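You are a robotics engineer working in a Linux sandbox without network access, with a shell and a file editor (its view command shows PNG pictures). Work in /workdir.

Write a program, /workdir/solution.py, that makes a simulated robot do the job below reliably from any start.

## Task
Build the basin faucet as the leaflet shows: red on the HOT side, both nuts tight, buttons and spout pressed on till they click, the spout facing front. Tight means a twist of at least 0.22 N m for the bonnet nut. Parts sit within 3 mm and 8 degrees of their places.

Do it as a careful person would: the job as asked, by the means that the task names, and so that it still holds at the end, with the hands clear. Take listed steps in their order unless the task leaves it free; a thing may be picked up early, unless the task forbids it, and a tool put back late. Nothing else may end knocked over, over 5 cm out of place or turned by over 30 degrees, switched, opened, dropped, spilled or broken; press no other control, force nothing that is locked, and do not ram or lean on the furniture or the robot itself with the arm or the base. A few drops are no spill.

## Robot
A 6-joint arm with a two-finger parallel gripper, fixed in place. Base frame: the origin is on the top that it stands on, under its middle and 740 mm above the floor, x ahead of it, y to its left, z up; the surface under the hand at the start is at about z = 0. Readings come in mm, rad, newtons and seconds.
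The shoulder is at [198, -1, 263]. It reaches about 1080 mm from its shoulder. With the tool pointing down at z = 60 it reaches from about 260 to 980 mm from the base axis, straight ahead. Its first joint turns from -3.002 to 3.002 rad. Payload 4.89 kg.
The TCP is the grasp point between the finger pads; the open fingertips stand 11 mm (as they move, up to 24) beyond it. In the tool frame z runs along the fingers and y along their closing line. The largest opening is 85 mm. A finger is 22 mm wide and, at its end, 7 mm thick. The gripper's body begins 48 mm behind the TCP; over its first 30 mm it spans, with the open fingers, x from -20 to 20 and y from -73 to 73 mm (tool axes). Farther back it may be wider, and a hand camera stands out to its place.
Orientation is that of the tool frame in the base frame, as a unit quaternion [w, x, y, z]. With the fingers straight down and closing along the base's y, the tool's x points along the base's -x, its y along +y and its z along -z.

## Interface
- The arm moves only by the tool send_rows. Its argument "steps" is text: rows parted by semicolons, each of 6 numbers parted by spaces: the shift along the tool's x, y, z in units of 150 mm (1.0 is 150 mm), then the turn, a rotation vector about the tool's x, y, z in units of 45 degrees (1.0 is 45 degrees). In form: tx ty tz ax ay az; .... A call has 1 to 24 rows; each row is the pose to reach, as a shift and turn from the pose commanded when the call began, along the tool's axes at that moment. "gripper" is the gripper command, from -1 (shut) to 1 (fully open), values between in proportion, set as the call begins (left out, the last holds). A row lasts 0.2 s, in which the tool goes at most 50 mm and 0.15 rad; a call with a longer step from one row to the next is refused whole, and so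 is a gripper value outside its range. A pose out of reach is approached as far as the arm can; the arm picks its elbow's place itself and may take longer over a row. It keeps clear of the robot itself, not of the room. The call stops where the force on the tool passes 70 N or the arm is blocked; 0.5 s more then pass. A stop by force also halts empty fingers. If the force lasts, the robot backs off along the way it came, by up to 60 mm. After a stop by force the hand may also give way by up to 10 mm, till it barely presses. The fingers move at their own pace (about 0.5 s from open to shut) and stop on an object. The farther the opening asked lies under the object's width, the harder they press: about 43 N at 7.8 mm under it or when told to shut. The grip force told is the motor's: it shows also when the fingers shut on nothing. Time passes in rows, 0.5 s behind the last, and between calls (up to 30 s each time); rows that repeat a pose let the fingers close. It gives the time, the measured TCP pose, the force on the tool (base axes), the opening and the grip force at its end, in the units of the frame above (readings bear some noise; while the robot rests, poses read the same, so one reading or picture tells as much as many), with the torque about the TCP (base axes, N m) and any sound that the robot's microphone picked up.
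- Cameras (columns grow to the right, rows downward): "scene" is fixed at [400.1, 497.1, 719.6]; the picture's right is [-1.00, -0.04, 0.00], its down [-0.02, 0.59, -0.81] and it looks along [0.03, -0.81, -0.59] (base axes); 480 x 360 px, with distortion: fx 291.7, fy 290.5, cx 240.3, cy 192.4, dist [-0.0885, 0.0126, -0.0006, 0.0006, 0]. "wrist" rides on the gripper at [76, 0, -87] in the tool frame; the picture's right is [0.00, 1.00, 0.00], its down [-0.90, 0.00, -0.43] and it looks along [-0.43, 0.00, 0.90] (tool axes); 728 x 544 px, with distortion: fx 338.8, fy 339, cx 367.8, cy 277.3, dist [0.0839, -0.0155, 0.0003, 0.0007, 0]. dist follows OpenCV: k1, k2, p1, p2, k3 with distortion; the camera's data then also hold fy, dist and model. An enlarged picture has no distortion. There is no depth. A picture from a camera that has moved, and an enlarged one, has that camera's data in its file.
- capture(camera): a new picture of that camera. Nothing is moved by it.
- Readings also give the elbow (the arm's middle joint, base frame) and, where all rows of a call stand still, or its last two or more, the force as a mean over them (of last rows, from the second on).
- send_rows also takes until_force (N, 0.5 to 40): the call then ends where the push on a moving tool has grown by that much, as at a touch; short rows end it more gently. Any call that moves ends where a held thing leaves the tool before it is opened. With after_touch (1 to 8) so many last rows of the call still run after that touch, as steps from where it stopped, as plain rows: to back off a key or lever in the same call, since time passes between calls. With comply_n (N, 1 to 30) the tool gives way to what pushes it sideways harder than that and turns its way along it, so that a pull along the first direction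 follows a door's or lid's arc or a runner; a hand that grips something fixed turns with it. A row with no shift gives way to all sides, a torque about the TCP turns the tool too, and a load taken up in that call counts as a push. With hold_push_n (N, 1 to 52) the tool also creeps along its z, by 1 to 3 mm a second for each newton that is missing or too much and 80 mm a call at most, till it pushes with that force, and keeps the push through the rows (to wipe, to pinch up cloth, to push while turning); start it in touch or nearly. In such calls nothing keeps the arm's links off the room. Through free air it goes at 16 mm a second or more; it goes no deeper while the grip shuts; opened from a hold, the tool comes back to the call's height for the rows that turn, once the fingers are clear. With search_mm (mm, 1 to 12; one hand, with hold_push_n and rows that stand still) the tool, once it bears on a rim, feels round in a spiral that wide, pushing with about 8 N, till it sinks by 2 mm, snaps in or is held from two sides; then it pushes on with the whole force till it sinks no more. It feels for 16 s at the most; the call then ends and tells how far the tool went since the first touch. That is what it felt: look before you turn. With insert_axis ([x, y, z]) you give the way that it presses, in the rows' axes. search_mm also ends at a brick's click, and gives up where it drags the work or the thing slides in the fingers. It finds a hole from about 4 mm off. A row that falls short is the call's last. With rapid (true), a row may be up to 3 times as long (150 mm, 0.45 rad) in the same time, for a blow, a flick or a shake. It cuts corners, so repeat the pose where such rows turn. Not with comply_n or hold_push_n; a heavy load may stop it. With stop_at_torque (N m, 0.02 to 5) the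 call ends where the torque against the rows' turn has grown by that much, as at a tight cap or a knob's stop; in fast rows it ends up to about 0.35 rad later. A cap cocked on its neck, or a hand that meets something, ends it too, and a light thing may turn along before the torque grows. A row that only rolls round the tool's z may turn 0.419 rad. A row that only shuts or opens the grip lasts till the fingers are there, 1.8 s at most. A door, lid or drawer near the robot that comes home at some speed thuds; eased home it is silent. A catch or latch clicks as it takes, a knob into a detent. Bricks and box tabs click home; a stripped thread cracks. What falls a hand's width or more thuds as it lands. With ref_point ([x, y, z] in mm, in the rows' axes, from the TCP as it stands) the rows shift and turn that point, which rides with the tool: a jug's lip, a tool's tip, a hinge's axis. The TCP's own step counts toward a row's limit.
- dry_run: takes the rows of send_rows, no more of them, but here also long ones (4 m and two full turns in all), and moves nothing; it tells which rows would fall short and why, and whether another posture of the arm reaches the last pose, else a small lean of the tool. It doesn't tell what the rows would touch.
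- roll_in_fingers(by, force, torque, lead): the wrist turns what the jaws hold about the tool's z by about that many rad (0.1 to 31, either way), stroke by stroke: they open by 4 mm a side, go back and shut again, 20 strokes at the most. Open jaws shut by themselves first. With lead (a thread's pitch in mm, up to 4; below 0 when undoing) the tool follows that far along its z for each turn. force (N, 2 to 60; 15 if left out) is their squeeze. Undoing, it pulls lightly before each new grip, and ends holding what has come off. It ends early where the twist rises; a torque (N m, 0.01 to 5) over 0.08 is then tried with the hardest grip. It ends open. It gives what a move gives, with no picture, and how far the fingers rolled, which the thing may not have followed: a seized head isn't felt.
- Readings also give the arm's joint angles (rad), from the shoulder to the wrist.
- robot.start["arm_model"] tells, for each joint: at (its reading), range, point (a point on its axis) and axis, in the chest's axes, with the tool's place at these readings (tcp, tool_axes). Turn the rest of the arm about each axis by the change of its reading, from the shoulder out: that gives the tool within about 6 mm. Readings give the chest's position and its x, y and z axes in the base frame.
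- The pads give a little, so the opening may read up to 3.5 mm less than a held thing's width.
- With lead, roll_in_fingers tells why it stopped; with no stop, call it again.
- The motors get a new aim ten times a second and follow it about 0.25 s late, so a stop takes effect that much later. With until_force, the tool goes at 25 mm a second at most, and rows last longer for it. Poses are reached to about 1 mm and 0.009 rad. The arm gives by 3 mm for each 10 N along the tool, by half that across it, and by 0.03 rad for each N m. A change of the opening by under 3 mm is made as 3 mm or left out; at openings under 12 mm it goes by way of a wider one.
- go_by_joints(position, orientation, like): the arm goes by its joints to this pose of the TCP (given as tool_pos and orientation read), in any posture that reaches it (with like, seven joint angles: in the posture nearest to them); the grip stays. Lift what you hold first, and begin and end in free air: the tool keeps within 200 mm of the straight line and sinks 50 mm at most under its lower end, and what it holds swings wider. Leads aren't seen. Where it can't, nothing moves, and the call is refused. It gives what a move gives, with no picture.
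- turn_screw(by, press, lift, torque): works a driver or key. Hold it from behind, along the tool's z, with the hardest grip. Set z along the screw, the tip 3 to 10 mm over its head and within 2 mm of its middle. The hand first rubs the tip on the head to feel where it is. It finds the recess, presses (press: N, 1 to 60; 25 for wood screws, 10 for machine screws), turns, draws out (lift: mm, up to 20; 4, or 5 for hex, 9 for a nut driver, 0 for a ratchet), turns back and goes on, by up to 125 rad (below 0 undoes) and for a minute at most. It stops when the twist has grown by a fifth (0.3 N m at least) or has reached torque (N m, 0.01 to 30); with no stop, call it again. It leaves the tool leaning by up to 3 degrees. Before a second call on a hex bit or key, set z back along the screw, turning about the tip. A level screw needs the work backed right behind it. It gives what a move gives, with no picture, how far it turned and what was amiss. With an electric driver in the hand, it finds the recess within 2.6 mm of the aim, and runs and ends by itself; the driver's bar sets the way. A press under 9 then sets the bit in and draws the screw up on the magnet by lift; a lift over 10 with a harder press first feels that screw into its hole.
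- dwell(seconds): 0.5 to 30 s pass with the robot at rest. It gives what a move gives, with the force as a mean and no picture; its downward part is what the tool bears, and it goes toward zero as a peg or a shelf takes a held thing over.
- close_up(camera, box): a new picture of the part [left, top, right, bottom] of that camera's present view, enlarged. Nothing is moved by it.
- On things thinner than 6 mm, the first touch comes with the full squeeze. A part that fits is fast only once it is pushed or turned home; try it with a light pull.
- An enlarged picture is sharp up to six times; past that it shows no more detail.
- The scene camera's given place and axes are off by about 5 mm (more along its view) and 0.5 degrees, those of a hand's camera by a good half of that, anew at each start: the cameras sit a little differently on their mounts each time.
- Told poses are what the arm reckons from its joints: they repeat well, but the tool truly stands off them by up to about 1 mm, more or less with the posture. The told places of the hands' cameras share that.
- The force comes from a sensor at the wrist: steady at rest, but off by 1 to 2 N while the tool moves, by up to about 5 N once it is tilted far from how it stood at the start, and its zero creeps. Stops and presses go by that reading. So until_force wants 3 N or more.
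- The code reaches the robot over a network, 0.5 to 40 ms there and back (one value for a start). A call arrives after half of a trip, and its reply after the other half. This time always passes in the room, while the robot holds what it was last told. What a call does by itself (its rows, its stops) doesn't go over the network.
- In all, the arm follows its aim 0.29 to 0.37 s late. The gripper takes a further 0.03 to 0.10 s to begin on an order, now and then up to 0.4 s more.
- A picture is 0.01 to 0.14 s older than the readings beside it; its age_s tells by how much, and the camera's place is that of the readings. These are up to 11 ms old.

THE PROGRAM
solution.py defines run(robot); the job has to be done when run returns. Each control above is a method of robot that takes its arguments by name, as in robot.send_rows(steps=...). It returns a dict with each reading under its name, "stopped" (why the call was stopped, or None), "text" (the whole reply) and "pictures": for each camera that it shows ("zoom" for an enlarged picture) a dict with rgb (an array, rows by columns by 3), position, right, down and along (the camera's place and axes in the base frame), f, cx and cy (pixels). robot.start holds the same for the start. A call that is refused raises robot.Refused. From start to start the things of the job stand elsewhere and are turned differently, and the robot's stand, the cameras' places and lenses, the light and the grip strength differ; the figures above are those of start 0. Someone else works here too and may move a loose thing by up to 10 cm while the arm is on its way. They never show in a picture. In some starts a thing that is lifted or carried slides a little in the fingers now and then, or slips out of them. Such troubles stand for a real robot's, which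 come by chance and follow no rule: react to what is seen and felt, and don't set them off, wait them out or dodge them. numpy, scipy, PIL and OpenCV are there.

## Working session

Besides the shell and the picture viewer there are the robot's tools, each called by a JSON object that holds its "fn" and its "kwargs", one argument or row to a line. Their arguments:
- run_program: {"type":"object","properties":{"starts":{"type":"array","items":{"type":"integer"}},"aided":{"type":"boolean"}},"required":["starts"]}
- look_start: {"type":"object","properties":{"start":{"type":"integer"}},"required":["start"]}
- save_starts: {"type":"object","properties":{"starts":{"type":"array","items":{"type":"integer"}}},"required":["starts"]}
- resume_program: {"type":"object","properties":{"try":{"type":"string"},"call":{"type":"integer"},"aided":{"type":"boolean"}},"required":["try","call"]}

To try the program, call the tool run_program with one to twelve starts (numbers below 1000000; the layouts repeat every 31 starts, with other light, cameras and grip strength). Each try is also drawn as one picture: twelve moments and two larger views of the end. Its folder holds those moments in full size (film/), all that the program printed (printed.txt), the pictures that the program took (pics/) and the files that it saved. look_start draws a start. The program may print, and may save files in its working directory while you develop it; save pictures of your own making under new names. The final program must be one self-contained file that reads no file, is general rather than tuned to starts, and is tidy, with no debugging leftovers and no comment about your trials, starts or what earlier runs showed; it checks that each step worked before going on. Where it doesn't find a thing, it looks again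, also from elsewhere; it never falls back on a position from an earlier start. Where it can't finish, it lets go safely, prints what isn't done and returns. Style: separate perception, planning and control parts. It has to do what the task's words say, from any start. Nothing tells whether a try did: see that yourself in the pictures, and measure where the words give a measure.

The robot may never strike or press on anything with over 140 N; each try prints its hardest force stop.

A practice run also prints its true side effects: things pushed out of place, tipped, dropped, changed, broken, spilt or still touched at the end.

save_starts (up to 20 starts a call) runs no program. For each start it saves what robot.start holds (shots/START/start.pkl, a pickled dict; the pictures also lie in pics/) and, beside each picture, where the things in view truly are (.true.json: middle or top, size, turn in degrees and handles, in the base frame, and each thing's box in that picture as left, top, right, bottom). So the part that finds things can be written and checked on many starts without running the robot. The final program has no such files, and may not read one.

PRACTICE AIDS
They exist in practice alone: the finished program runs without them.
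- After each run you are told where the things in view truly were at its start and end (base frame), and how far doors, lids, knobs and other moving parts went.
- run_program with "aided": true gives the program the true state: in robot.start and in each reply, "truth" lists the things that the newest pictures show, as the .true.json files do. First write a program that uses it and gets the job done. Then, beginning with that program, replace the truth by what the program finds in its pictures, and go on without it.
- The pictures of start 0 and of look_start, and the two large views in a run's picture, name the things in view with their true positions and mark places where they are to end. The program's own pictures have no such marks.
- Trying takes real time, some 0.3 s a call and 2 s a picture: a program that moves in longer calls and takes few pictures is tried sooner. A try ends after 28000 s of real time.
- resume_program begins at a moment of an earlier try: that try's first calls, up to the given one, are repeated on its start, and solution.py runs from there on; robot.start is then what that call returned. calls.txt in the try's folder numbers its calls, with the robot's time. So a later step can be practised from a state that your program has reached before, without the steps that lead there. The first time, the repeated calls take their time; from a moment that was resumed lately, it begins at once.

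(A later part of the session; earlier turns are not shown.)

View /workdir/runs/017_start7/film.png

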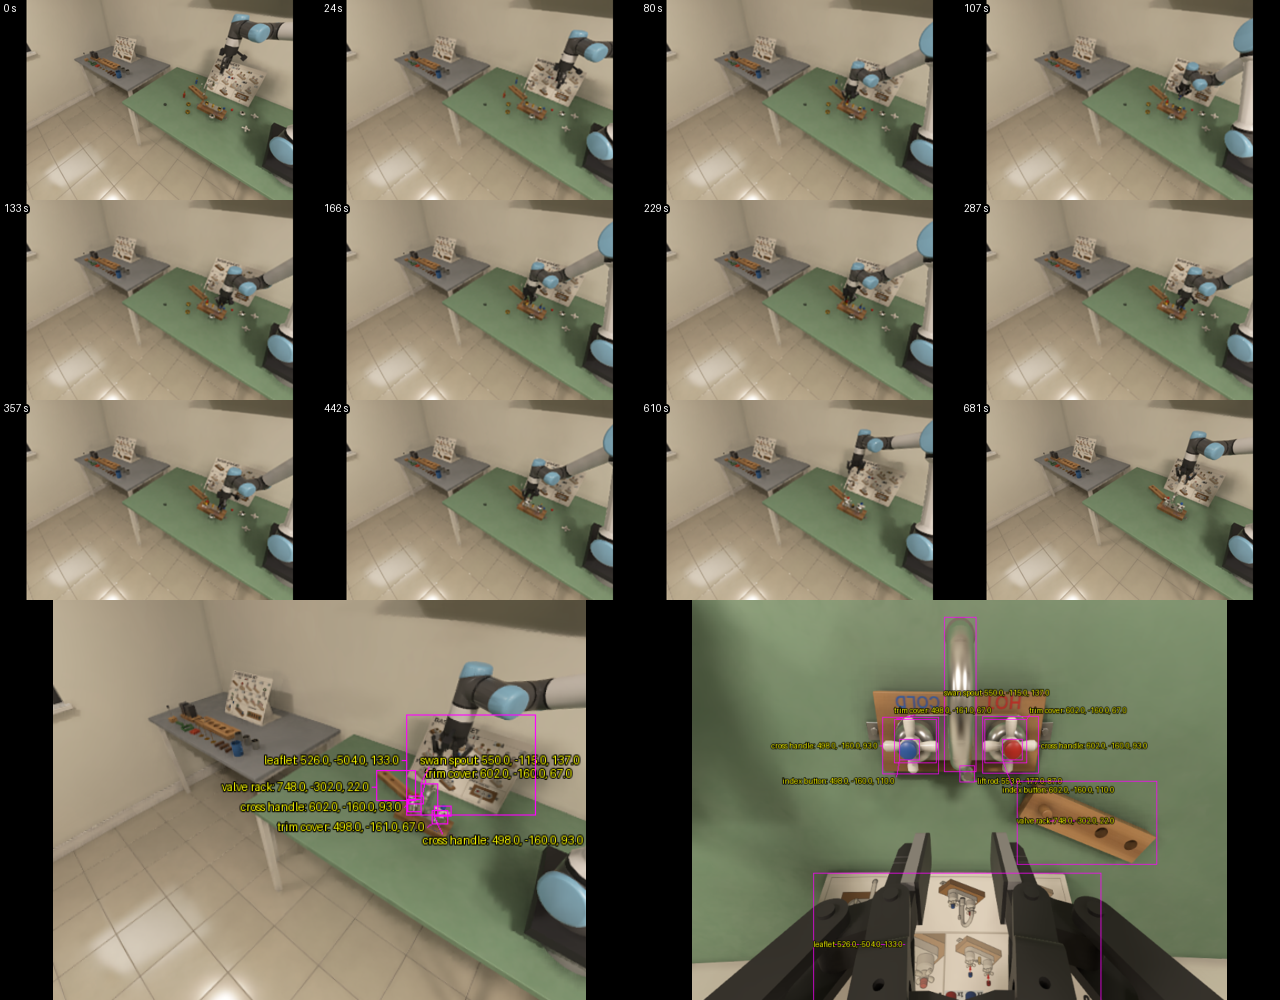

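```bash
cd /workdir; ls runs/017_start7; wc runs/017*/trace.txt; cat runs/017_start7/printed.txt; head -c 16000 runs/017_start7/trace.txt | cut -c1-260
```

```text
calls.txt
film
film.png
log.pkl
pics
printed.txt
solution.py
trace.txt
   371   6280  35428 runs/017_start1/trace.txt
   465   7387  42749 runs/017_start10/trace.txt
   580   9868  55338 runs/017_start18/trace.txt
   483   7898  45260 runs/017_start7/trace.txt
  1899  31433 178775 total
handle on the COLD side: the fingers closed to 45 mm and missed the handle
handle on the COLD side: the handle is no longer where it was
[1 2s]    send 2  [ 561.6 -169.1  359.7] j6 -0.581 F [0.9, -0.8, -0.2] Mz 0.0 w 85.1 g 0.1 
[15 25s] calib 0.133 [ 0.22 -1.16  0.83] [-1.76  6.26  8.01] [ 549.44 -159.89    0.02] [   0.12    0.93 3140.31]
[15 25s] reading_offset  -> [-0.54  0.25  0.  ] 
[23 42s] part_on_rack  -> spout@[-125.2  108.7   21.9] lean2.8 q0.57 (6.8s)
[23 42s] part_on_rack  -> rod@[-176.7  132.3    4.3] lean2.1 q0.73 
[23 42s] bench handle[272 -19]0.82, blue bu[72 91]0.80, handle[298 157]0.79, nut[-139 -134]0.78, nut[-181  -51]0.78, cover[ 32 -73]0.70, red but[132 115]0.67, cover[208 107]0.67, seal[124  -7]0.36 L90
[23 42s] bench nut[-138 -134]0.81, nut[-180  -51]0.81, seal[-330 -174]0.76, blue bu[72 91]0.72, cover[ 33 -74]0.64, rod[-175  132]0.59, red car[-262    9]0.55, spout[-108  148]0.46
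[23 42s] bench red car[-263    8]0.78, nut[-138 -134]0.73, nut[-180  -51]0.73, blue bu[73 89]0.71, red but[131 115]0.70, seal[-330 -174]0.68, cover[ 33 -74]0.58, blue ca[-285  279]0.54, cover[208 107]0.54, rod[-175  132]0.53, spout[-108  148]0.41
[23 42s] bench handle[297 156]0.83, handle[271 -20]0.78, blue bu[72 90]0.76, red but[130 116]0.71, red car[-263    8]0.70, cover[207 105]0.69, nut[-138 -134]0.66, nut[-180  -51]0.65, cover[ 33 -74]0.52, rod[-175  132]0.48, spout[-108  148]0.37
[25 61s]    truth [('tridge', (-263.6, 8.8), 0.0, 0, -164.0)]
[25 61s] bench nut[-180  -52]0.76, seal[-331 -175]0.75, red car[-262    9]0.63, nut[-138 -134]0.59, rod[-175  132]0.43, spout[-108  148]0.34
[26 61s]    truth [('tridge', (-263.6, 8.8), 0.0, 0, -164.0)]
[26 61s] pinpoint  -> red cartridge@[-262.8    8.7   -0. ] lean0.0 q0.89 
[26 61s] grasps red cartridge@[-262.8    8.7   -0. ] lean0.0 q0.63 red cartridge on the HOT side -> [Grasp(c0.3 o35 w17 fit1 tilt0 [ 0.   -0.   55.54]), Grasp(c0.3 o35 w17 fit1 tilt0 [ 0.    0.   55.54]), Grasp(c0.3 o35 w17 fit1 tilt0 [ 0.   -0.   55.54])] 
[29 65s]    truth [('tridge', (-263.6, 8.8), 0.0, 0, -164.0)]
[29 65s] pinpoint  -> red cartridge@[-263.     8.7   -0. ] lean0.0 q0.90 
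[30 66s]    send 2  [-262.8    8.   124.3] j6 0.386 F [0.3, 0.1, 0.1] Mz 0.0 w 35.2 g 0.1 
[31 70s]    send 15 {'until_force': 6} [-262.8    8.5   55.9] j6 0.386 F [0.3, 0.1, 0.4] Mz 0.02 w 35.2 g 0.0 
[32 70s]    send 1 {'gripper': -1.0} [-262.8    8.4   56. ] j6 0.386 F [-0.4, 0.5, 0.9] Mz 0.01 w 16.6 g 30.6 
[33 70s]    truth [('tridge', (-263.6, 8.8), 0.0, 0, -164.0)]
[33 70s] fit_in_hand  -> red cartridge@[-263.2    8.4    0. ] lean0.3 q0.88 
[33 70s] measure_load  -> 0.85 
[36 75s]    truth [('tridge', (-52.6, 0.1), 82.0, 0, -179.0)]
[36 75s] fit_in_hand  -> red cartridge@[-51.5  -0.5  82.2] lean0.4 q0.90 
[36 75s] measure_load  -> 0.37 
[37 76s]    send 2  [-51.8  -0.6 138.1] j6 0.518 F [-0.5, 0.3, -0.8] Mz 0.0 w 16.6 g 30.7 
[38 77s]    send 2  [-51.9   0.7 138. ] j6 0.517 F [-0.2, 0.5, -0.7] Mz 0.01 w 16.6 g 30.6 
[38 77s] bring red cartridge on the HOT side -> Placing(c0.2 o35 seat1 [-52.   0.  38.]) 
[39 80s]    send 13 {'until_force': 5} [-51.9   0.6  94.1] j6 0.518 F [-0.5, -0.3, 0.5] Mz 0.01 w 16.6 g 31.4 stopped in row 13: touch
[40 82s]    send 1 {'gripper': -0.18} [-51.9   0.6  94. ] j6 0.518 F [0.1, -0.3, -0.1] Mz 0.01 w 35.5 g 0.0 
[42 83s]    truth [('tridge', (-52.6, 1.1), 38.0, 0, -179.0)]
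[42 83s] part_on_axis  -> red cartridge@[-52.1   0.4  38.7] lean0.1 q0.67 
[42 83s] build_in red cartridge on the HOT side -> None (3.1s)
[44 86s]    truth [('tridge', (-285.9, 278.8), 0.0, 0, -3.0)]
[44 86s] bench blue ca[-285  278]0.69, rod[-175  132]0.39
[45 86s]    truth [('tridge', (-285.9, 278.8), 0.0, 0, -3.0)]
[45 86s] pinpoint  -> blue cartridge@[-285.5  278.7   -0.2] lean0.0 q0.88 
[45 86s] grasps blue cartridge@[-285.5  278.7   -0.2] lean0.0 q0.69 blue cartridge on the COLD side -> [Grasp(c11.8 o35 w17 fit0 tilt12 [ 7.9  -0.   54.71]), Grasp(c11.9 o35 w17 fit0 tilt12 [ 7.9  -0.   54.71]), Grasp(c11.9 o35 w17 fit0 tilt12 [ 7.9  -0.   54.
[48 94s]    truth [('tridge', (-285.9, 278.8), 0.0, 0, -3.0)]
[48 94s] pinpoint  -> blue cartridge@[-285.4  278.8   -0.2] lean0.0 q0.90 
[49 96s]    send 2  [-285.7  260.7  121.8] j6 0.96 F [0.7, 0.3, -1.2] Mz 0.0 w 35.5 g 0.3 
[50 99s]    send 15 {'until_force': 6} [-286.6  274.6   56. ] j6 0.946 F [0.8, 0.1, -0.7] Mz -0.03 w 35.5 g 0.1 
[51 100s]    send 1 {'gripper': -1.0} [-286.6  274.6   56.2] j6 0.946 F [0.2, 0.3, 0.0] Mz 0.0 w 16.6 g 30.8 
[52 100s]    truth [('tridge', (-286.9, 278.8), 0.0, 0, -3.0)]
[52 100s] fit_in_hand  -> blue cartridge@[-286.4  279.1   -0.1] lean0.3 q0.87 
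[52 100s] measure_load  -> 1.62 
[55 107s]    truth [('tridge', (-0.8, 160.1), 20.0, 0, 12.0)]
[55 107s] fit_in_hand  -> blue cartridge@[ -0.2 160.1  19.9] lean0.4 q0.88 
[55 107s] measure_load  -> 0.60 
[56 108s]    send 2  [  1.  155.8  76.5] j6 0.539 F [0.1, 0.3, -0.5] Mz 0.01 w 16.6 g 30.5 
[56 108s] bring blue cartridge on the COLD side -> Placing(c10.0 o35 seat0 [  0. 160.   0.]) 
[57 110s]    send 7 {'until_force': 4} [  1.  156.4  56.2] j6 0.538 F [-1.0, 0.7, 0.1] Mz 0.04 w 16.6 g 31.4 stopped in row 7: touch
[58 112s]    send 1 {'gripper': -0.18} [  1.  156.4  56.2] j6 0.538 F [-1.2, 0.4, -0.6] Mz 0.04 w 35.5 g 0.1 
[61 115s]    truth [('tridge', (-0.8, 160.1), 0.0, 0, 12.0)]
[61 115s] bench blue ca[  0 160]0.90, blue bu[72 90]0.86, red but[130 116]0.73, cover[207 105]0.50, rod[-175  132]0.35, spout[-108  148]0.27
[62 115s]    truth [('tridge', (-0.8, 160.1), 0.0, 0, 12.0)]
[62 115s] pinpoint  -> blue cartridge@[ -0.1 160.3  -0.2] lean0.4 q0.92 
[62 115s] grasps blue cartridge@[ -0.1 160.3  -0.2] lean0.4 q0.90 blue cartridge on the COLD side -> [Grasp(c0.3 o35 w17 fit1 tilt0 [ 0.    0.   55.54]), Grasp(c0.4 o35 w17 fit1 tilt0 [ 0.   -0.   55.54]), Grasp(c0.4 o35 w17 fit1 tilt0 [ 0.   -0.   55.54])] 
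[65 119s]    truth [('tridge', (-0.8, 160.1), 0.0, 0, 12.0)]
[65 119s] pinpoint  -> blue cartridge@[  0.3 160.3  -0.2] lean0.4 q0.92 
[66 120s]    send 2  [ -0.3 159.3 123.7] j6 0.241 F [0.1, 0.3, 0.1] Mz 0.01 w 35.5 g 0.1 
[67 124s]    send 15 {'until_force': 6} [ -0.  160.3  55.1] j6 0.239 F [-0.5, 0.2, 0.4] Mz -0.01 w 35.5 g 0.0 
[68 125s]    send 1 {'gripper': -1.0} [  0.1 160.3  55.2] j6 0.239 F [-0.7, 0.1, 0.4] Mz 0.02 w 16.6 g 30.5 
[69 125s]    truth [('tridge', (-0.8, 160.1), 0.0, 0, 12.0)]
[69 125s] fit_in_hand  -> blue cartridge@[  0.  160.4  -0.2] lean0.4 q0.91 
[69 125s] measure_load  -> 0.35 
[72 129s]    truth [('tridge', (51.4, 1.2), 81.0, 1, 27.0)]
[72 129s] fit_in_hand  -> blue cartridge@[52.4  0.6 81.1] lean0.5 q0.89 
[72 129s] measure_load  -> 0.90 
[73 130s]    send 2  [ 51.2  -0.3 137. ] j6 0.152 F [0.3, -0.6, -0.8] Mz 0.0 w 16.6 g 30.9 
[73 130s] bring blue cartridge on the COLD side -> Placing(c0.3 o35 seat1 [52. -0. 38.]) 
[74 133s]    send 13 {'until_force': 5} [51.9  0.3 93.1] j6 0.152 F [0.6, -0.3, 0.2] Mz 0.01 w 16.6 g 31.1 stopped in row 13: touch
[75 134s]    send 1 {'gripper': -0.18} [51.9  0.3 93.1] j6 0.152 F [0.6, -0.3, -0.1] Mz 0.02 w 35.5 g 0.1 
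[77 136s]    truth [('tridge', (51.4, 0.2), 38.0, 0, 27.0)]
[77 136s] part_on_axis  -> blue cartridge@[52.5 -0.5 39.6] lean0.1 q0.63 
[77 136s] build_in blue cartridge on the COLD side -> None (9.3s)
[79 139s]    truth [('et nut', (-181.5, -51.1), 0.0, 0, -131.0)]
[79 139s] bench seal[-331 -175]0.79, nut[-180  -52]0.77, nut[-138 -134]0.74, cover[ 33 -74]0.34, rod[-175  132]0.31, spout[-108  148]0.24
[80 139s]    truth [('et nut', (-181.5, -51.1), 0.0, 0, -131.0)]
[80 139s] pinpoint  -> nut@[-180.9  -51.5    0. ] lean0.0 q0.83 
[80 139s] grasps nut@[-180.9  -51.5    0. ] lean0.0 q0.77 nut on the HOT side -> [Grasp(c1.4 o54 w36 fit1 tilt0 [ 0.   -0.   25.15]), Grasp(c1.4 o54 w36 fit1 tilt0 [ 0.    0.   25.15]), Grasp(c1.4 o54 w36 fit1 tilt0 [ 0.   -0.   25.15])] 
[83 142s]    truth [('et nut', (-181.5, -51.1), 0.0, 0, -131.0)]
[83 142s] pinpoint  -> nut@[-180.9  -51.6    0. ] lean0.0 q0.74 
[84 143s]    send 2  [-181.2  -50.4   62.9] j6 0.164 F [0.1, -0.2, -0.7] Mz 0.01 w 54.4 g 0.1 
[85 146s]    send 9 {'until_force': 6} [-181.   -51.    24.2] j6 0.164 F [0.2, 0.0, 0.2] Mz 0.0 w 54.4 g 0.0 
[86 147s]    send 1 {'gripper': -1.0} [-181.1  -51.    24.3] j6 0.164 F [0.4, -0.2, 0.3] Mz 0.0 w 35.2 g 30.1 
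[87 147s]    truth [('et nut', (-180.5, -51.1), 0.0, 0, -132.0)]
[87 147s] fit_in_hand  -> nut@[-180.8  -51.     0. ] lean0.1 q0.59 
[87 147s] measure_load  -> 0.88 
[90 152s]    truth [('tridge', (-52.6, 1.1), 38.0, 0, -179.0), ('et nut', (-52.6, -0.9), 127.0, 1, -147.0)]
[90 152s] fit_in_hand  -> nut@[-52.2  -0.3 127.5] lean0.5 q0.76 
[90 152s] measure_load  -> 0.69 
[91 153s]    send 2  [-52.9  -0.5 151.8] j6 0.265 F [0.7, -0.1, -1.3] Mz 0.02 w 35.2 g 31.0 
[91 153s] bring nut on the HOT side -> Placing(c0.3 o54 seat1 [-52.    0.   61.5]) 
[92 157s]    send 19 {'until_force': 5} [-52.2  -0.1  85.5] j6 0.264 F [0.4, -0.3, 1.1] Mz 0.01 w 34.9 g 29.9 stopped in row 19: touch
[93 158s]    send 1 {'gripper': 0.27} [-52.2  -0.1  85.5] j6 0.264 F [0.6, 0.3, 0.8] Mz 0.0 w 54.1 g 0.1 
[95 159s]    truth [('tridge', (-52.6, 0.1), 38.0, 0, -179.0), ('et nut', (-52.6, 0.1), 62.0, 0, -149.0)]
[95 159s] part_on_axis  -> nut@[-51.5  -0.4  62.9] lean0.1 q0.63 
[95 159s] wrench_arc [ 600.9  -159.51   88.11] 47 -> [-1.70, 0.80] 
[97 166s]    send 10 {'until_force': 6} [-50.9  -0.4  88.1] j6 -1.696 F [0.1, -0.2, 1.0] Mz 0.02 w 47.4 g 0.1 
[98 167s]    send 2  [-50.9  -0.4  88.2] j6 -1.696 F [0.2, -0.4, 0.7] Mz 0.02 w 47.4 g 0.0 
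[99 168s]    send 2  [-50.9  -0.4  88.2] j6 -1.696 F [0.4, -0.3, 0.6] Mz 0.02 w 47.4 g 0.0 
[100 170s]    send 1 {'gripper': -0.22} [-51.8  -0.4  88.5] j6 -1.696 F [2.2, -2.2, 0.4] Mz 0.03 w 35.5 g 17.1 
[101 172s]    send 9 {'stop_at_torque': 0.12} [-51.9  -0.5  88. ] j6 0.801 F [2.4, -2.3, -0.4] Mz 0.04 w 35.5 g 17.0 
[102 173s]    send 1 {'gripper': 0.11} [-51.2  -1.2  88. ] j6 0.81 F [-0.4, 0.1, -0.5] Mz 0.02 w 46.7 g 0.1 
[104 176s]    send 2  [-50.8  -0.6  88. ] j6 -1.693 F [-0.3, 0.1, -0.2] Mz 0.01 w 47.4 g 0.1 
[105 178s]    send 1 {'gripper': -0.22} [-51.7  -0.2  88.3] j6 -1.695 F [1.7, -2.7, 1.5] Mz -0.01 w 35.8 g 18.1 
[106 181s]    send 9 {'stop_at_torque': 0.12} [-51.9  -0.3  87.8] j6 0.806 F [3.2, -2.8, -0.2] Mz 0.04 w 35.8 g 17.4 
[107 182s]    send 1 {'gripper': 0.11} [-51.2  -1.2  87.6] j6 0.805 F [0.4, -0.4, -0.5] Mz 0.0 w 47.4 g 0.0 
[109 185s]    send 2  [-51.   -1.2  87.2] j6 -1.693 F [0.5, 0.1, -0.6] Mz 0.01 w 47.4 g 0.1 
[110 187s]    send 1 {'gripper': -0.22} [-51.9  -0.4  87.1] j6 -1.693 F [5.0, -0.8, -0.3] Mz -0.03 w 35.5 g 17.0 
[111 189s]    send 9 {'stop_at_torque': 0.12} [-51.6  -0.8  86.6] j6 0.803 F [3.8, 2.1, -0.7] Mz 0.04 w 34.9 g 18.3 
[112 191s]    send 1 {'gripper': 0.11} [-51.6  -1.1  86.5] j6 0.806 F [0.0, -0.1, -0.7] Mz 0.02 w 47.4 g 0.0 
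[114 194s]    send 2  [-50.5  -0.3  86.6] j6 -1.696 F [0.3, -0.9, -0.3] Mz 0.01 w 47.4 g 0.0 
[115 195s]    send 1 {'gripper': -0.22} [-51.5   0.   87. ] j6 -1.696 F [2.2, -2.8, 2.0] Mz 0.02 w 35.5 g 17.5 
[116 198s]    send 9 {'stop_at_torque': 0.12} [-51.8  -0.6  86.3] j6 0.803 F [0.3, 0.1, 0.2] Mz -0.04 w 35.5 g 17.4 
[117 199s]    send 1 {'gripper': 0.11} [-50.9   0.   86.5] j6 0.801 F [-0.2, -0.3, -0.2] Mz 0.01 w 46.7 g 0.1 
[119 202s]    send 2  [-51.8  -0.8  85.9] j6 -1.696 F [0.7, 0.2, -0.4] Mz 0.0 w 46.7 g 0.0 
[120 203s]    send 1 {'gripper': -0.22} [-52.   -0.6  86.2] j6 -1.698 F [4.0, 1.4, -0.6] Mz 0.0 w 35.8 g 17.4 
[121 206s]    send 9 {'stop_at_torque': 0.12} [-52.   -0.1  85.4] j6 0.805 F [3.1, -2.0, -0.2] Mz 0.04 w 35.8 g 17.6 
[122 207s]    send 1 {'gripper': 0.11} [-51.3  -0.6  85.1] j6 0.803 F [0.7, -0.3, 0.1] Mz 0.01 w 47.4 g 0.1 
[124 210s]    send 2  [-51.4  -0.6  85.5] j6 -1.696 F [0.3, 0.9, -0.4] Mz 0.01 w 47.4 g 0.1 
[125 211s]    send 1 {'gripper': -0.22} [-52.   -0.4  84.9] j6 -1.696 F [0.7, 0.0, 0.2] Mz 0.01 w 35.8 g 18.0 
[126 215s]    send 9 {'stop_at_torque': 0.12} [-52.   -0.4  84.4] j6 0.806 F [1.5, 0.3, -1.1] Mz -0.01 w 35.5 g 17.4 
[127 217s]    send 1 {'gripper': 0.11} [-52.   -0.4  85.2] j6 0.806 F [-0.1, 0.1, -0.4] Mz 0.0 w 47.4 g 0.0 
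[129 220s]    send 2  [-51.7  -0.6  84.7] j6 -1.693 F [0.9, 0.0, -0.3] Mz 0.02 w 47.4 g 0.1 
[130 222s]    send 1 {'gripper': -0.22} [-52.   -0.5  84.9] j6 -1.693 F [0.4, 0.3, 3.3] Mz 0.01 w 35.2 g 17.6 
[131 224s]    send 9 {'stop_at_torque': 0.12} [-52.   -0.1  84.4] j6 0.805 F [0.2, 0.2, 0.5] Mz -0.02 w 34.9 g 16.4 
[132 225s]    send 1 {'gripper': 0.11} [-52.   -0.1  84.4] j6 0.805 F [0.7, 0.9, -0.6] Mz 0.0 w 47.4 g 0.2 
[134 228s]    send 2  [-51.6  -0.5  84.1] j6 -1.696 F [0.5, 0.0, -0.7] Mz -0.01 w 47.4 g 0.1 
[135 229s]    send 1 {'gripper': -0.22} [-52.   -0.3  84.3] j6 -1.696 F [0.5, -0.4, 0.4] Mz 0.01 w 35.5 g 16.6 
[136 231s]    send 9 {'stop_at_torque': 0.12} [-51.6  -0.3  84. ] j6 -0.188 F [0.2, 1.1, -0.1] Mz -0.05 w 34.9 g 16.2 stopped in row 7: the torque grew by the amount asked; the commanded pose is now the measured one
[137 232s]    send 1 {'gripper': -1.0} [-51.6  -0.3  84. ] j6 -0.199 F [0.2, 0.7, 0.3] Mz -0.03 w 34.9 g 30.1 
[138 233s]    send 2  [-51.6  -0.3  84. ] j6 -0.157 F [0.2, 0.0, 0.1] Mz 0.04 w 34.9 g 29.9 
[139 234s]    send 2  [-51.6  -0.3  84. ] j6 -0.119 F [0.7, -0.2, 0.5] Mz 0.02 w 34.9 g 30.0 
[140 235s]    send 2  [-51.6  -0.3  84. ] j6 -0.08 F [0.9, -0.1, -0.4] Mz 0.03 w 34.9 g 30.6 
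[141 236s]    send 2  [-51.6  -0.4  84. ] j6 -0.035 F [0.5, -0.8, 0.6] Mz 0.04 w 34.9 g 30.2 
[142 237s]    send 2  [-51.6  -0.4  84. ] j6 0.005 F [0.6, -0.6, -0.1] Mz 0.03 w 34.9 g 30.6 
[143 238s]    send 2  [-51.6  -0.4  84. ] j6 0.04 F [0.3, 0.3, 0.5] Mz 0.02 w 34.9 g 29.8 
[144 239s]    send 2  [-51.6  -0.4  84. ] j6 0.023 F [0.4, 0.9, -0.5] Mz -0.02 w 34.9 g 29.9 
[144 239s] pull_tight 0.95 -> 0.04 
[145 240s]    send 1 {'gripper': 0.11} [-51.6  -0.4  83.9] j6 0.023 F [-0.3, 0.9, -0.5] Mz 0.0 w 47.4 g 0.0 
[147 243s]    send 2  [-51.6  -0.6  83.7] j6 -1.703 F [0.9, 0.3, 0.0] Mz 0.02 w 47.4 g 0.2 
[148 244s]    send 1 {'gripper': -0.22} [-52.1  -0.4  83.9] j6 -1.703 F [1.4, -0.3, -0.4] Mz 0.0 w 35.5 g 17.9 
[149 245s]    send 9 {'stop_at_torque': 0.12} [-51.9  -0.6  83.9] j6 -1.344 F [0.3, 0.2, -0.4] Mz -0.01 w 35.2 g 16.2 stopped in row 3: the torque grew by the amount asked; the commanded pose is now the measured one
[150 246s]    send 1 {'gripper': -1.0} [-51.9  -0.6  83.9] j6 -1.346 F [0.8, -0.6, -0.4] Mz 0.03 w 34.9 g 28.9 
[151 247s]    send 2  [-51.9  -0.6  83.9] j6 -1.314 F [1.2, -0.9, -0.3] Mz 0.34 w 34.9 g 29.8 
[152 248s]    send 2  [-51.9  -0.5  83.9] j6 -1.318 F [0.5, -0.6, 0.4] Mz -0.04 w 34.9 g 29.6 
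[152 248s] pull_tight 0.95 -> 0.34 
[153 249s]    send 1 {'gripper': 0.11} [-51.9  -0.6  83.8] j6 -1.319 F [0.5, -0.2, -0.4] Mz 0.01 w 47.4 g 0.1 
[155 250s]    truth [('tridge', (-52.6, 0.1), 38.0, 0, -179.0), ('et nut', (-52.6, 0.1), 57.0, 0, -148.0)]
[155 250s] part_on_axis  -> nut@[-52.   -0.4  57.2] lean0.1 q0.64 
[155 250s] build_in nut on the HOT side -> None (3.2s)
[157 253s]    truth [('et nut', (-139.4, -134.1), 0.0, 0, -7.0)]
[157 253s] bench nut[-139 -134]0.73, seal[-331 -175]0.71, cover[ 33 -74]0.31
[158 253s]    truth [('et nut', (-139.4, -134.1), 0.0, 0, -7.0)]
[158 253s] pinpoint  -> nut@[-138.6 -133.8    0.1] lean0.0 q0.91 
[158 253s] grasps nut@[-138.6 -133.8    0.1] lean0.0 q0.73 nut on the COLD side -> [Grasp(c1.4 o54 w36 fit1 tilt0 [ 0.    0.   25.15]), Grasp(c1.4 o54 w36 fit1 tilt0 [ 0.   -0.   25.15]), Grasp(c1.4 o54 w36 fit1 tilt0 [ 0.   -0.   25.15])] 
[161 257s]    truth [('et nut', (-139.4, -134.1), 0.0, 0, -7.0)]
[161 257s] pinpoint  -> nut@[-138.6 -134.2    0.1] lean0.0 q0.87 
[162 258s]    send 2  [-138.6 -134.2   63.6] j6 -1.307 F [-0.1, 0.6, -0.6] Mz 0.0 w 54.1 g 0.1 
[163 260s]    send 9 {'until_force': 6} [-138.4 -134.2   25.2] j6 -1.307 F [0.4, 0.1, 0.4] Mz 0.0 w 54.1 g 0.1 
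[164 262s]    send 1 {'gripper': -1.0} [-138.4 -134.2   25.2] j6 -1.307 F [0.6, -0.3, 0.5] Mz 0.0 w 35.5 g 30.8 
[165 262s]    truth [('et nut', (-139.4, -134.1), 0.0, 0, -7.0)]
[165 262s] fit_in_hand  -> nut@[-138.5 -134.2    0.1] lean0.1 q0.69 
[165 262s] measure_load  -> 0.30 
[168 267s]    truth [('tridge', (51.4
```

```bash
cd /workdir && cat > dev/tr.sh <<'E'
#!/bin/bash
# tr.sh run from to [pattern]
awk -v a=$2 -v b=$3 '{n=substr($1,2)+0; if(n>=a&&n<=b)print}' /workdir/runs/$1/trace.txt | grep -E "${4:-.}" | sed -e "s/the commanded pose is now the measured one//; s/the torque grew by the amount asked/TORQUE/; s/'until_force'/uf/; s/'gripper'/g/; s/   */ /g" | cut -c1-${W:-210}
E
chmod +x dev/tr.sh; dev/tr.sh 017_start7 168 500 "part_on_axis|SETBACK|heard|stopped|hold_push|pull_tight|fit_slipped|build_in|fit_freely|search" | grep -v TORQUE
```

```text
[170 272s] send 19 {uf: 5} [51.9 -0.2 86.6] j6 -1.426 F [0.9, -0.3, 1.1] Mz 0.0 w 35.5 g 30.5 stopped in row 19: touch
[173 274s] part_on_axis -> nut@[52.7 0.3 62.8] lean0.1 q0.65 
[224 356s] pull_tight -0.15 -> 0.31 
[227 359s] part_on_axis -> nut@[52.7 0.3 58.7] lean0.1 q0.65 
[227 359s] build_in nut on the COLD side -> None (3.8s)
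[242 383s] send 22 {uf: 5} [-52.8 -0.2 75.2] j6 -0.782 F [0.4, -0.3, 0.1] Mz 0.01 w 44.5 g 30.6 stopped in row 22: touch
[245 385s] part_on_axis -> cover@[-52.1 0.2 49.9] lean0.1 q0.69 
[245 385s] build_in cover on the HOT side -> None (3.6s)
[260 410s] send 22 {uf: 5} [51.9 -0.7 83.7] j6 1.459 F [0.8, -0.7, -0.4] Mz -0.02 w 43.5 g 30.7 stopped in row 20: touch
[261 415s] send 3 {'hold_push_n': 12, 'search_mm': 2} [52.4 0.6 75.8] j6 1.457 F [0.4, 0.6, -1.1] Mz -0.01 w 43.5 g 30.4 the tool went since the first touch: [-0.9, -1.3, -0.2] | stopped in row 3: it sank and b
[265 419s] part_on_axis -> cover@[52.5 1. 50. ] lean0.1 q0.62 
[265 419s] build_in cover on the COLD side -> None (3.4s)
[280 442s] send 13 {uf: 5} [-52.2 -0.4 109.4] j6 0.253 F [1.0, 0.5, 0.5] Mz 0.01 w 36.8 g 30.1 stopped in row 13: touch
[283 444s] part_on_axis -> handle@[-51.6 -0.9 85.8] lean0.3 q0.71 
[283 444s] build_in handle on the HOT side -> None (2.2s)
[294 462s] SETBACK the fingers closed to 45 mm and missed the handle
[301 471s] SETBACK the handle is no longer where it was
[320 493s] send 13 {uf: 5} [ 51.9 0.3 135.1] j6 0.136 F [-0.2, 0.2, -0.4] Mz -0.02 w 36.8 g 28.6 stopped in row 7: touch
[321 500s] send 3 {'hold_push_n': 12, 'search_mm': 2} [ 53. -0.1 109.8] j6 0.14 F [0.0, 0.9, 0.8] Mz -0.02 w 36.8 g 28.9 the tool went since the first touch: [-0.8, 0.3, -0.2] | stopped in row 3: it sank and be
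[325 504s] part_on_axis -> handle@[52.4 0.2 84.3] lean0.1 q0.65 
[325 504s] build_in handle on the COLD side -> None (2.5s)
[340 522s] send 8 {uf: 5} [-51.9 -0. 130.8] j6 0.002 F [0.7, 1.1, 0.2] Mz -0.02 w 17.6 g 30.4 stopped in row 8: touch
[343 525s] part_on_axis -> red button@[-52.7 0.2 101.9] lean0.0 q0.91 
[346 528s] send 7 {uf: 12} [-53.2 0.7 141.6] j6 -0.002 F [0.4, 0.1, -0.7] Mz -0.01 w 0.0 g 24.8 heard: snap | stopped in row 5: touch
[348 529s] part_on_axis -> red button@[-52.5 -0.1 101.8] lean0.1 q0.93 
[348 529s] build_in red button on the HOT side -> None (2.5s)
[364 548s] send 8 {uf: 5} [ 52.8 -0.7 137.7] j6 0.152 F [1.0, -0.5, -1.2] Mz -0.02 w 17.6 g 30.7 stopped in row 7: touch
[365 557s] send 3 {'hold_push_n': 12, 'search_mm': 2} [ 52.5 0.4 130.9] j6 0.145 F [0.8, 0.1, 0.7] Mz 0.01 w 17.6 g 30.6 the tool went since the first touch: [-0.3, -0.4, 0.4] | stopped in row 3: it sank and be
[369 561s] part_on_axis -> blue button@[ 51.3 0.8 101.9] lean0.0 q0.97 
[372 565s] send 7 {uf: 12} [ 51.1 1.4 142.2] j6 0.141 F [-0.2, 0.5, 1.4] Mz -0.01 w 0.0 g 21.2 stopped in row 5: touch
[373 567s] send 7 {uf: 20} [ 51.3 1.4 141.2] j6 0.141 F [0.1, 0.5, 1.7] Mz 0.0 w 0.0 g 20.9 heard: snap | stopped in row 6: touch
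[375 568s] part_on_axis -> blue button@[ 51.8 0.4 101.8] lean0.1 q0.98 
[375 568s] build_in blue button on the COLD side -> None (2.7s)
[393 592s] part_on_axis -> seal@[ 0.5 -5.8 50.3] lean0.1 q0.54 
[393 592s] build_in spout seal -> None (1.7s)
[401 614s] fit_freely -> spout@[-126.3 108.4 22.1] lean3.1 q0.61 (1.8s)
[412 635s] fit_slipped -> spout@[ -0. -6.4 126.2] lean0.9 q0.71 (2.3s)
[414 643s] send 19 {uf: 5} [ -0.4 -9.8 178.8] j6 -2.135 F [0.4, 0.1, -0.3] Mz 0.0 w 16.0 g 30.4 stopped in row 19: touch
[415 644s] send 12 {uf: 12} [ 0.1 -9.6 177.2] j6 -2.135 F [-2.6, -0.6, -1.9] Mz -0.05 w 16.0 g 30.3 heard: snap | stopped in row 4: touch
[418 647s] part_on_axis -> spout@[-0.1 -6. 59.4] lean0.5 q0.64 
[418 647s] build_in spout -> None (9.4s)
[425 657s] fit_freely -> rod@[-176.2 131.7 4.3] lean2.2 q0.75 
[439 677s] send 3 {uf: 5} [ 0.5 17.3 147.9] j6 0.955 F [0.4, -0.2, 0.0] Mz -0.01 w 12.8 g 31.8 stopped in row 3: touch
[442 679s] part_on_axis -> rod@[-0.3 16.9 27.7] lean0.4 q0.28 
[442 679s] build_in lift rod -> None (1.9s)
```

```bash
cd /workdir && dev/tr.sh 017_start1 270 330 | grep -v "send 2"
```

```text
[270 439s] truth [(' cover', (71.2, 157.4), 0.0, 0, 87.0)]
[270 439s] fit_in_hand -> cover@[ 70.8 157. -0.1] lean0.1 q0.83 
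[270 439s] measure_load -> 1.33 
[273 444s] truth [(' cover', (51.9, 0.3), 127.0, 1, 102.0), ('tridge', (51.9, 0.3), 38.0, 0, 134.0), ('et nut', (51.9, 0.3), 57.0, 0, -133.0)]
[273 444s] fit_in_hand -> cover@[ 51.8 -0.3 127.1] lean0.5 q0.84 
[273 444s] measure_load -> 0.15 
[274 445s] bring cover on the COLD side -> Placing(c1.4 o63 seat1 [52. 0. 50.]) 
[276 451s] send 1 {g: 0.48} [53.4 0.4 75.3] j6 -1.066 F [-0.5, -1.4, 1.6] Mz 0.02 w 62.7 g 0.0 
[278 452s] truth [(' cover', (51.9, 0.3), 50.0, 0, 102.0), ('tridge', (51.9, 0.3), 38.0, 0, 134.0), ('et nut', (51.9, 0.3), 57.0, 0, -133.0)]
[278 452s] part_on_axis -> cover@[52.1 0.1 50.1] lean0.1 q0.67 
[278 452s] build_in cover on the COLD side -> None (4.6s)
[280 454s] truth [('handle', (-10.8, 138.0), 0.0, 0, 17.0)]
[280 454s] bench handle[-11 137]0.75, rod[-151 120]0.17, spout[-94 156]0.14
[281 454s] truth [('handle', (-10.8, 138.0), 0.0, 0, 17.0)]
[281 454s] pinpoint -> handle@[-11. 137.2 -0.1] lean0.0 q0.70 
[281 454s] grasps handle@[-11. 137.2 -0.1] lean0.0 q0.75 handle on the HOT side -> [Grasp(c1.4 o55 w37 fit1 tilt0 [ 0. -0. 26.03]), Grasp(c14.6 o75 w57 fit0 tilt0 [ 0. 0. 22.59])] 
[284 458s] truth [('handle', (-10.8, 138.0), 0.0, 0, 17.0)]
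[284 458s] pinpoint -> handle@[-11.4 137.5 -0.1] lean0.0 q0.72 
[286 462s] send 10 {uf: 6} [-11.4 137.3 25. ] j6 -0.414 F [-0.7, -1.1, 0.8] Mz 0.0 w 54.7 g 0.1 
[287 464s] send 1 {g: -1.0} [-11.3 137.2 25.1] j6 -0.414 F [-0.1, -1.3, 0.6] Mz 0.0 w 36.5 g 39.3 
[288 464s] truth [('handle', (-11.8, 137.0), 0.0, 1, 17.0)]
[288 464s] fit_in_hand -> handle@[-11.8 137.2 -0.1] lean0.1 q0.68 
[288 464s] measure_load -> 0.81 
[291 469s] truth [(' cover', (-51.1, -0.2), 50.0, 0, 100.0), ('handle', (-52.1, -0.1), 126.0, 1, 0.0), ('et nut', (-52.1, -0.2), 57.0, 0, 85.0)]
[291 469s] fit_in_hand -> handle@[-52.3 0.4 126.5] lean0.3 q0.61 
[291 469s] measure_load -> 0.58 
[292 470s] bring handle on the HOT side -> Placing(c0.5 o55 seat1 [-52. 0. 84.]) 
[293 473s] send 13 {uf: 5} [-52.2 -0.7 109.1] j6 0.127 F [-0.8, -1.2, 1.8] Mz 0.02 w 36.5 g 39.6 stopped in row 13: touch
[294 474s] send 1 {g: 0.29} [-52.2 -0.7 109. ] j6 0.127 F [-0.4, -1.3, 1.2] Mz 0.02 w 55.7 g 0.1 
[296 475s] truth [(' cover', (-51.1, -0.2), 50.0, 0, 100.0), ('handle', (-52.1, -1.2), 84.0, 0, 0.0), ('et nut', (-52.1, -0.2), 57.0, 0, 85.0)]
[296 475s] part_on_axis -> handle@[-52. -0.7 84.4] lean0.1 q0.67 
[296 475s] build_in handle on the HOT side -> None (1.8s)
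[298 479s] truth [('handle', (236.0, -27.9), 0.0, 0, -160.0)]
[298 479s] bench blue bu[267 42]0.78, handle[236 -29]0.77, red but[372 137]0.72
[299 479s] truth [('handle', (236.0, -27.9), 0.0, 0, -160.0)]
[299 479s] pinpoint -> handle@[235.6 -28.4 -0.1] lean0.0 q0.70 
[299 479s] grasps handle@[235.6 -28.4 -0.1] lean0.0 q0.77 handle on the COLD side -> [Grasp(c14.6 o55 w37 fit0 tilt12 [-7.98 0. 25.83]), Grasp(c14.7 o55 w37 fit0 tilt12 [-1.98 0. 26.79]), Grasp(c14.8 o55 w37 fi
[302 486s] truth [('handle', (236.0, -27.9), 0.0, 0, -160.0)]
[302 486s] pinpoint -> handle@[235.8 -28.3 -0.1] lean0.0 q0.77 
[304 490s] send 10 {uf: 6} [234.5 -29.8 27.2] j6 0.641 F [0.5, -2.2, 1.0] Mz 0.07 w 55.7 g 0.1 
[305 492s] send 1 {g: -1.0} [234.7 -29.9 27.3] j6 0.641 F [0.0, -1.3, 0.9] Mz 0.03 w 44.8 g 39.9 
[306 493s] send 1 {g: 0.29} [234.7 -29.9 27.2] j6 0.641 F [0.1, -1.6, 0.8] Mz 0.04 w 55.7 g 0.1 
[307 494s] SETBACK the fingers closed to 45 mm and missed the handle
[310 498s] truth [('handle', (236.0, -27.9), 0.0, 0, -161.0)]
[310 498s] bench blue bu[267 42]0.81, handle[236 -28]0.81, red but[372 137]0.65
[311 498s] truth [('handle', (236.0, -27.9), 0.0, 0, -161.0)]
[311 498s] pinpoint -> handle@[235.6 -28.2 -0.1] lean0.0 q0.72 
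[311 498s] grasps handle@[235.6 -28.2 -0.1] lean0.0 q0.81 handle on the COLD side -> [Grasp(c14.6 o55 w37 fit0 tilt12 [-7.98 0. 25.83]), Grasp(c14.7 o55 w37 fit0 tilt12 [-1.98 0. 26.79]), Grasp(c14.8 o55 w37 fi
[314 505s] truth [('handle', (236.0, -27.9), 0.0, 0, -161.0)]
[314 505s] pinpoint -> handle@[235.7 -28. -0.1] lean0.0 q0.76 
[316 508s] send 10 {uf: 6} [235.1 -29.7 27.2] j6 0.648 F [0.5, -1.7, 1.0] Mz 0.07 w 55.7 g 0.1 
[317 510s] send 1 {g: -1.0} [235.1 -29.7 27.2] j6 0.648 F [-0.2, -1.3, 3.3] Mz 0.04 w 44.8 g 40.0 
[318 512s] send 1 {g: 0.29} [235.2 -29.9 27.2] j6 0.648 F [0.5, -1.8, 0.7] Mz 0.05 w 55.7 g 0.0 
[319 513s] SETBACK the fingers closed to 45 mm and missed the handle
[322 516s] truth [('handle', (236.0, -27.9), 0.0, 0, -161.0)]
[322 516s] bench blue bu[267 42]0.81, handle[236 -28]0.79, red but[372 137]0.58
[323 516s] truth [('handle', (236.0, -27.9), 0.0, 0, -161.0)]
[323 516s] pinpoint -> handle@[235.8 -28.1 -0.1] lean0.0 q0.68 
[325 521s] truth [('handle', (236.0, -27.9), 0.0, 0, -161.0)]
[327 525s] truth [('handle', (236.0, -27.9), 0.0, 0, -161.0)]
[327 525s] fit_freely -> handle@[235.7 -28.6 0.9] lean0.3 q0.74 
[327 525s] grasps handle@[235.7 -28.6 0.9] lean0.3 q0.79 handle on the COLD side -> [Grasp(c14.2 o55 w37 fit0 tilt12 [-7.98 0. 25.83]), Grasp(c14.2 o55 w37 fit0 tilt12 [-1.98 -0. 26.86]), Grasp(c14.3 o55 w37 fi
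[330 531s] truth [('handle', (236.0, -27.9), 0.0, 0, -161.0)]
[330 531s] pinpoint -> handle@[236. -28.3 0.9] lean0.3 q0.79 
```

```bash
cd /workdir && for r in 7 10 1 18; do echo == $r; grep -E "measure_load" runs/017_start$r/trace.txt | awk '{printf "%s%s ", $1,$5}'; echo; grep -E "fit_in_hand" runs/017_start$r/trace.txt | sed -e 's/.*-> //; s/@.* q/:/; s/ //g' | tr '\n' ' '; echo; W=170 dev/tr.sh 017_start$r 0 999 "SETBACK|fit_slipped|search |hold_push|calib|dry|thud"; done
```

```text
== 7
[330.85 [360.37 [521.62 [550.60 [690.35 [720.90 [870.88 [900.69 [1650.30 [1680.37 [2370.81 [2400.72 [2551.12 [2580.34 [2751.43 [2780.57 [3140.35 [3170.36 [3350.44 [3380.46 [3580.18 [3610.33 [3850.71 [3880.61 [4080.61 [4123.21 [4321.51 [4351.21 
redcartridge:0.88 redcartridge:0.90 bluecartridge:0.87 bluecartridge:0.88 bluecartridge:0.91 bluecartridge:0.89 nut:0.59 nut:0.76 nut:0.69 nut:0.69 cover:0.86 cover:0.82 cover:0.94 cover:0.87 handle:0.70 handle:0.58 handle:0.59 handle:0.59 redbutton:0.65 redbutton:0.54 bluebutton:0.63 bluebutton:0.63 seal:0.79 seal:0.75 spout:0.52 spout:0.68 rod:0.52 rod:0.81 
[15 25s] calib 0.133 [ 0.22 -1.16 0.83] [-1.76 6.26 8.01] [ 549.44 -159.89 0.02] [ 0.12 0.93 3140.31]
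[261 415s] send 3 {'hold_push_n': 12, 'search_mm': 2} [52.4 0.6 75.8] j6 1.457 F [0.4, 0.6, -1.1] Mz -0.01 w 43.5 g 30.4 the tool went since the first touch: [-0.9, -1.3,
[294 462s] SETBACK the fingers closed to 45 mm and missed the handle
[301 471s] SETBACK the handle is no longer where it was
[321 500s] send 3 {'hold_push_n': 12, 'search_mm': 2} [ 53. -0.1 109.8] j6 0.14 F [0.0, 0.9, 0.8] Mz -0.02 w 36.8 g 28.9 the tool went since the first touch: [-0.8, 0.3, 
[365 557s] send 3 {'hold_push_n': 12, 'search_mm': 2} [ 52.5 0.4 130.9] j6 0.145 F [0.8, 0.1, 0.7] Mz 0.01 w 17.6 g 30.6 the tool went since the first touch: [-0.3, -0.4,
[412 635s] fit_slipped -> spout@[ -0. -6.4 126.2] lean0.9 q0.71 (2.3s)
== 10
[331.51 [360.60 [511.76 [540.63 [701.41 [730.57 [1421.64 [1450.81 [2081.12 [2110.51 [2350.76 [2380.36 [2561.02 [2590.68 [2751.31 [2780.96 [2930.45 [2960.62 [3130.84 [3160.33 [3370.57 [3403.74 [3580.48 [3610.33 [3861.53 [3904.57 [4132.09 [4161.07 
redcartridge:0.86 redcartridge:0.90 bluecartridge:0.87 bluecartridge:0.89 nut:0.86 nut:0.80 nut:0.83 nut:0.71 cover:0.70 cover:0.81 cover:0.84 cover:0.78 handle:0.61 handle:0.70 handle:0.74 handle:0.61 redbutton:0.53 redbutton:0.74 bluebutton:0.70 bluebutton:0.67 seal:0.70 seal:0.56 seal:0.63 seal:0.63 spout:0.42 spout:0.63 rod:0.61 rod:0.66 
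[15 26s] calib 0.149 [-1.33 -3.12 -3.18] [-3.11 -0.57 2.73] [ 550.23 -260.82 -0.01] [ -0.06 -1.51 -3141.32]
[222 358s] SETBACK the cover is no longer where it was
[242 389s] send 3 {'hold_push_n': 12, 'search_mm': 2} [51.1 -0.5 75.9] j6 -0.279 F [0.2, 0.1, 0.6] Mz -0.01 w 43.5 g 29.3 the tool went since the first touch: [0.1, -0.1,
[299 466s] send 3 {'hold_push_n': 12, 'search_mm': 2} [-52.5 -0.2 129.9] j6 0.113 F [0.3, -0.9, 0.2] Mz -0.01 w 17.7 g 29.2 the tool went since the first touch: [-0.9, -0
[340 516s] fit_slipped -> seal@[-162.5 -200.1 19.3] lean0.1 q0.69 
[386 596s] fit_slipped -> spout@[-163.4 52.1 22.7] lean3.2 q0.55 (2.4s)
[390 607s] fit_slipped -> spout@[ -0.4 -5.8 124.1] lean0.8 q0.68 (3.0s)
== 1
[330.32 [361.12 [511.05 [540.27 [701.08 [730.60 [1350.56 [1380.54 [2470.61 [2500.48 [2701.33 [2730.15 [2880.81 [2910.58 
redcartridge:0.88 redcartridge:0.89 bluecartridge:0.86 bluecartridge:0.89 nut:0.68 nut:0.63 nut:0.62 nut:0.66 cover:0.87 cover:0.79 cover:0.83 cover:0.84 handle:0.68 handle:0.61 
[15 28s] calib 0.145 [ 2.52 -1.8 -0.5 ] [ 0.15 -0.81 5.2 ] [ 499.84 -209.97 0.02] [ 0.89 0.57 3137.15]
[254 419s] send 3 {'hold_push_n': 12, 'search_mm': 2} [-51.1 -1. 74.8] j6 -0.935 F [3.4, 0.0, 10.0] Mz 0.08 w 44.8 g 39.3 the tool went since the first touch: [-1.0, 0.9,
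[260 424s] search cover [ 549.24 -208.87 127.4 ] -> None (1.8s)
[307 494s] SETBACK the fingers closed to 45 mm and missed the handle
[319 513s] SETBACK the fingers closed to 45 mm and missed the handle
[335 539s] SETBACK the fingers closed to 44 mm and missed the handle
[347 557s] SETBACK the fingers closed to 45 mm and missed the handle
[359 574s] SETBACK the fingers closed to 45 mm and missed the handle
== 18
[340.50 [370.57 [540.92 [571.09 [721.01 [750.48 [1851.99 [1880.69 [2021.08 [2053.35 [3130.62 [3160.52 [3311.09 [3340.33 [3520.75 [3550.28 [3740.83 [3770.81 [3991.59 [4020.61 [4170.51 [4200.56 [4441.12 [4470.59 [4700.65 [4730.24 [4971.44 [5012.37 [5242.84 [5280.87 
redcartridge:0.90 redcartridge:0.88 bluecartridge:0.84 bluecartridge:0.84 nut:0.47 nut:0.58 nut:0.63 nut:0.57 nut:0.56 nut:0.43 cover:0.76 cover:0.47 cover:0.63 cover:0.55 cover:0.84 cover:0.63 handle:0.57 handle:0.72 handle:0.67 handle:0.67 redbutton:1.00 redbutton:1.00 bluebutton:0.91 bluebutton:0.98 seal:0.66 seal:0.59 spout:0.56 spout:0.57 rod:0.80 rod:0.87 
[15 27s] calib 0.166 [-1.95 2.29 0.38] [-0.86 3.69 -0.35] [ 572.5 -203.32 -0.01] [ 0.84 0.53 -780.55]
[40 85s] send 3 {'hold_push_n': 12, 'search_mm': 2} [-50.9 0.9 93.6] j6 -1.14 F [-0.1, 0.4, 0.9] Mz 0.02 w 16.8 g 49.8 the tool went since the first touch: [0.6, 0.2, -23
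[205 310s] fit_slipped -> nut@[ 50.3 1.2 128.4] lean0.4 q0.81 
[316 472s] fit_slipped -> cover@[ 78.3 -236.2 21.9] lean12.8 q0.41 
[338 521s] send 3 {'hold_push_n': 12, 'search_mm': 2} [-51.8 -0.8 75.9] j6 -2.449 F [1.8, 5.9, 8.3] Mz -0.1 w 43.5 g 47.4 the tool went since the first touch: [-0.5, -0.7
[355 546s] fit_slipped -> cover@[ 53.3 0. 127. ] lean11.6 q0.52 
[381 592s] send 3 {'hold_push_n': 12, 'search_mm': 2} [-52.4 -0.1 111.4] j6 -0.604 F [0.5, -2.2, 2.2] Mz 0.0 w 36.4 g 48.4 the tool went since the first touch: [0.2, 0.8,
[424 653s] send 3 {'hold_push_n': 12, 'search_mm': 2} [-51.7 1.5 131.5] j6 -0.595 F [-0.2, -2.5, 1.8] Mz 0.0 w 17.6 g 49.8 the tool went since the first touch: [0.0, 1.3,
[505 776s] send 3 {'hold_push_n': 12, 'search_mm': 2} [ 2.1 -9.4 179.2] j6 1.714 F [-0.7, -0.3, 1.5] Mz 0.0 w 16.0 g 49.8 the tool went since the first touch: [2.1, -1.5,
```

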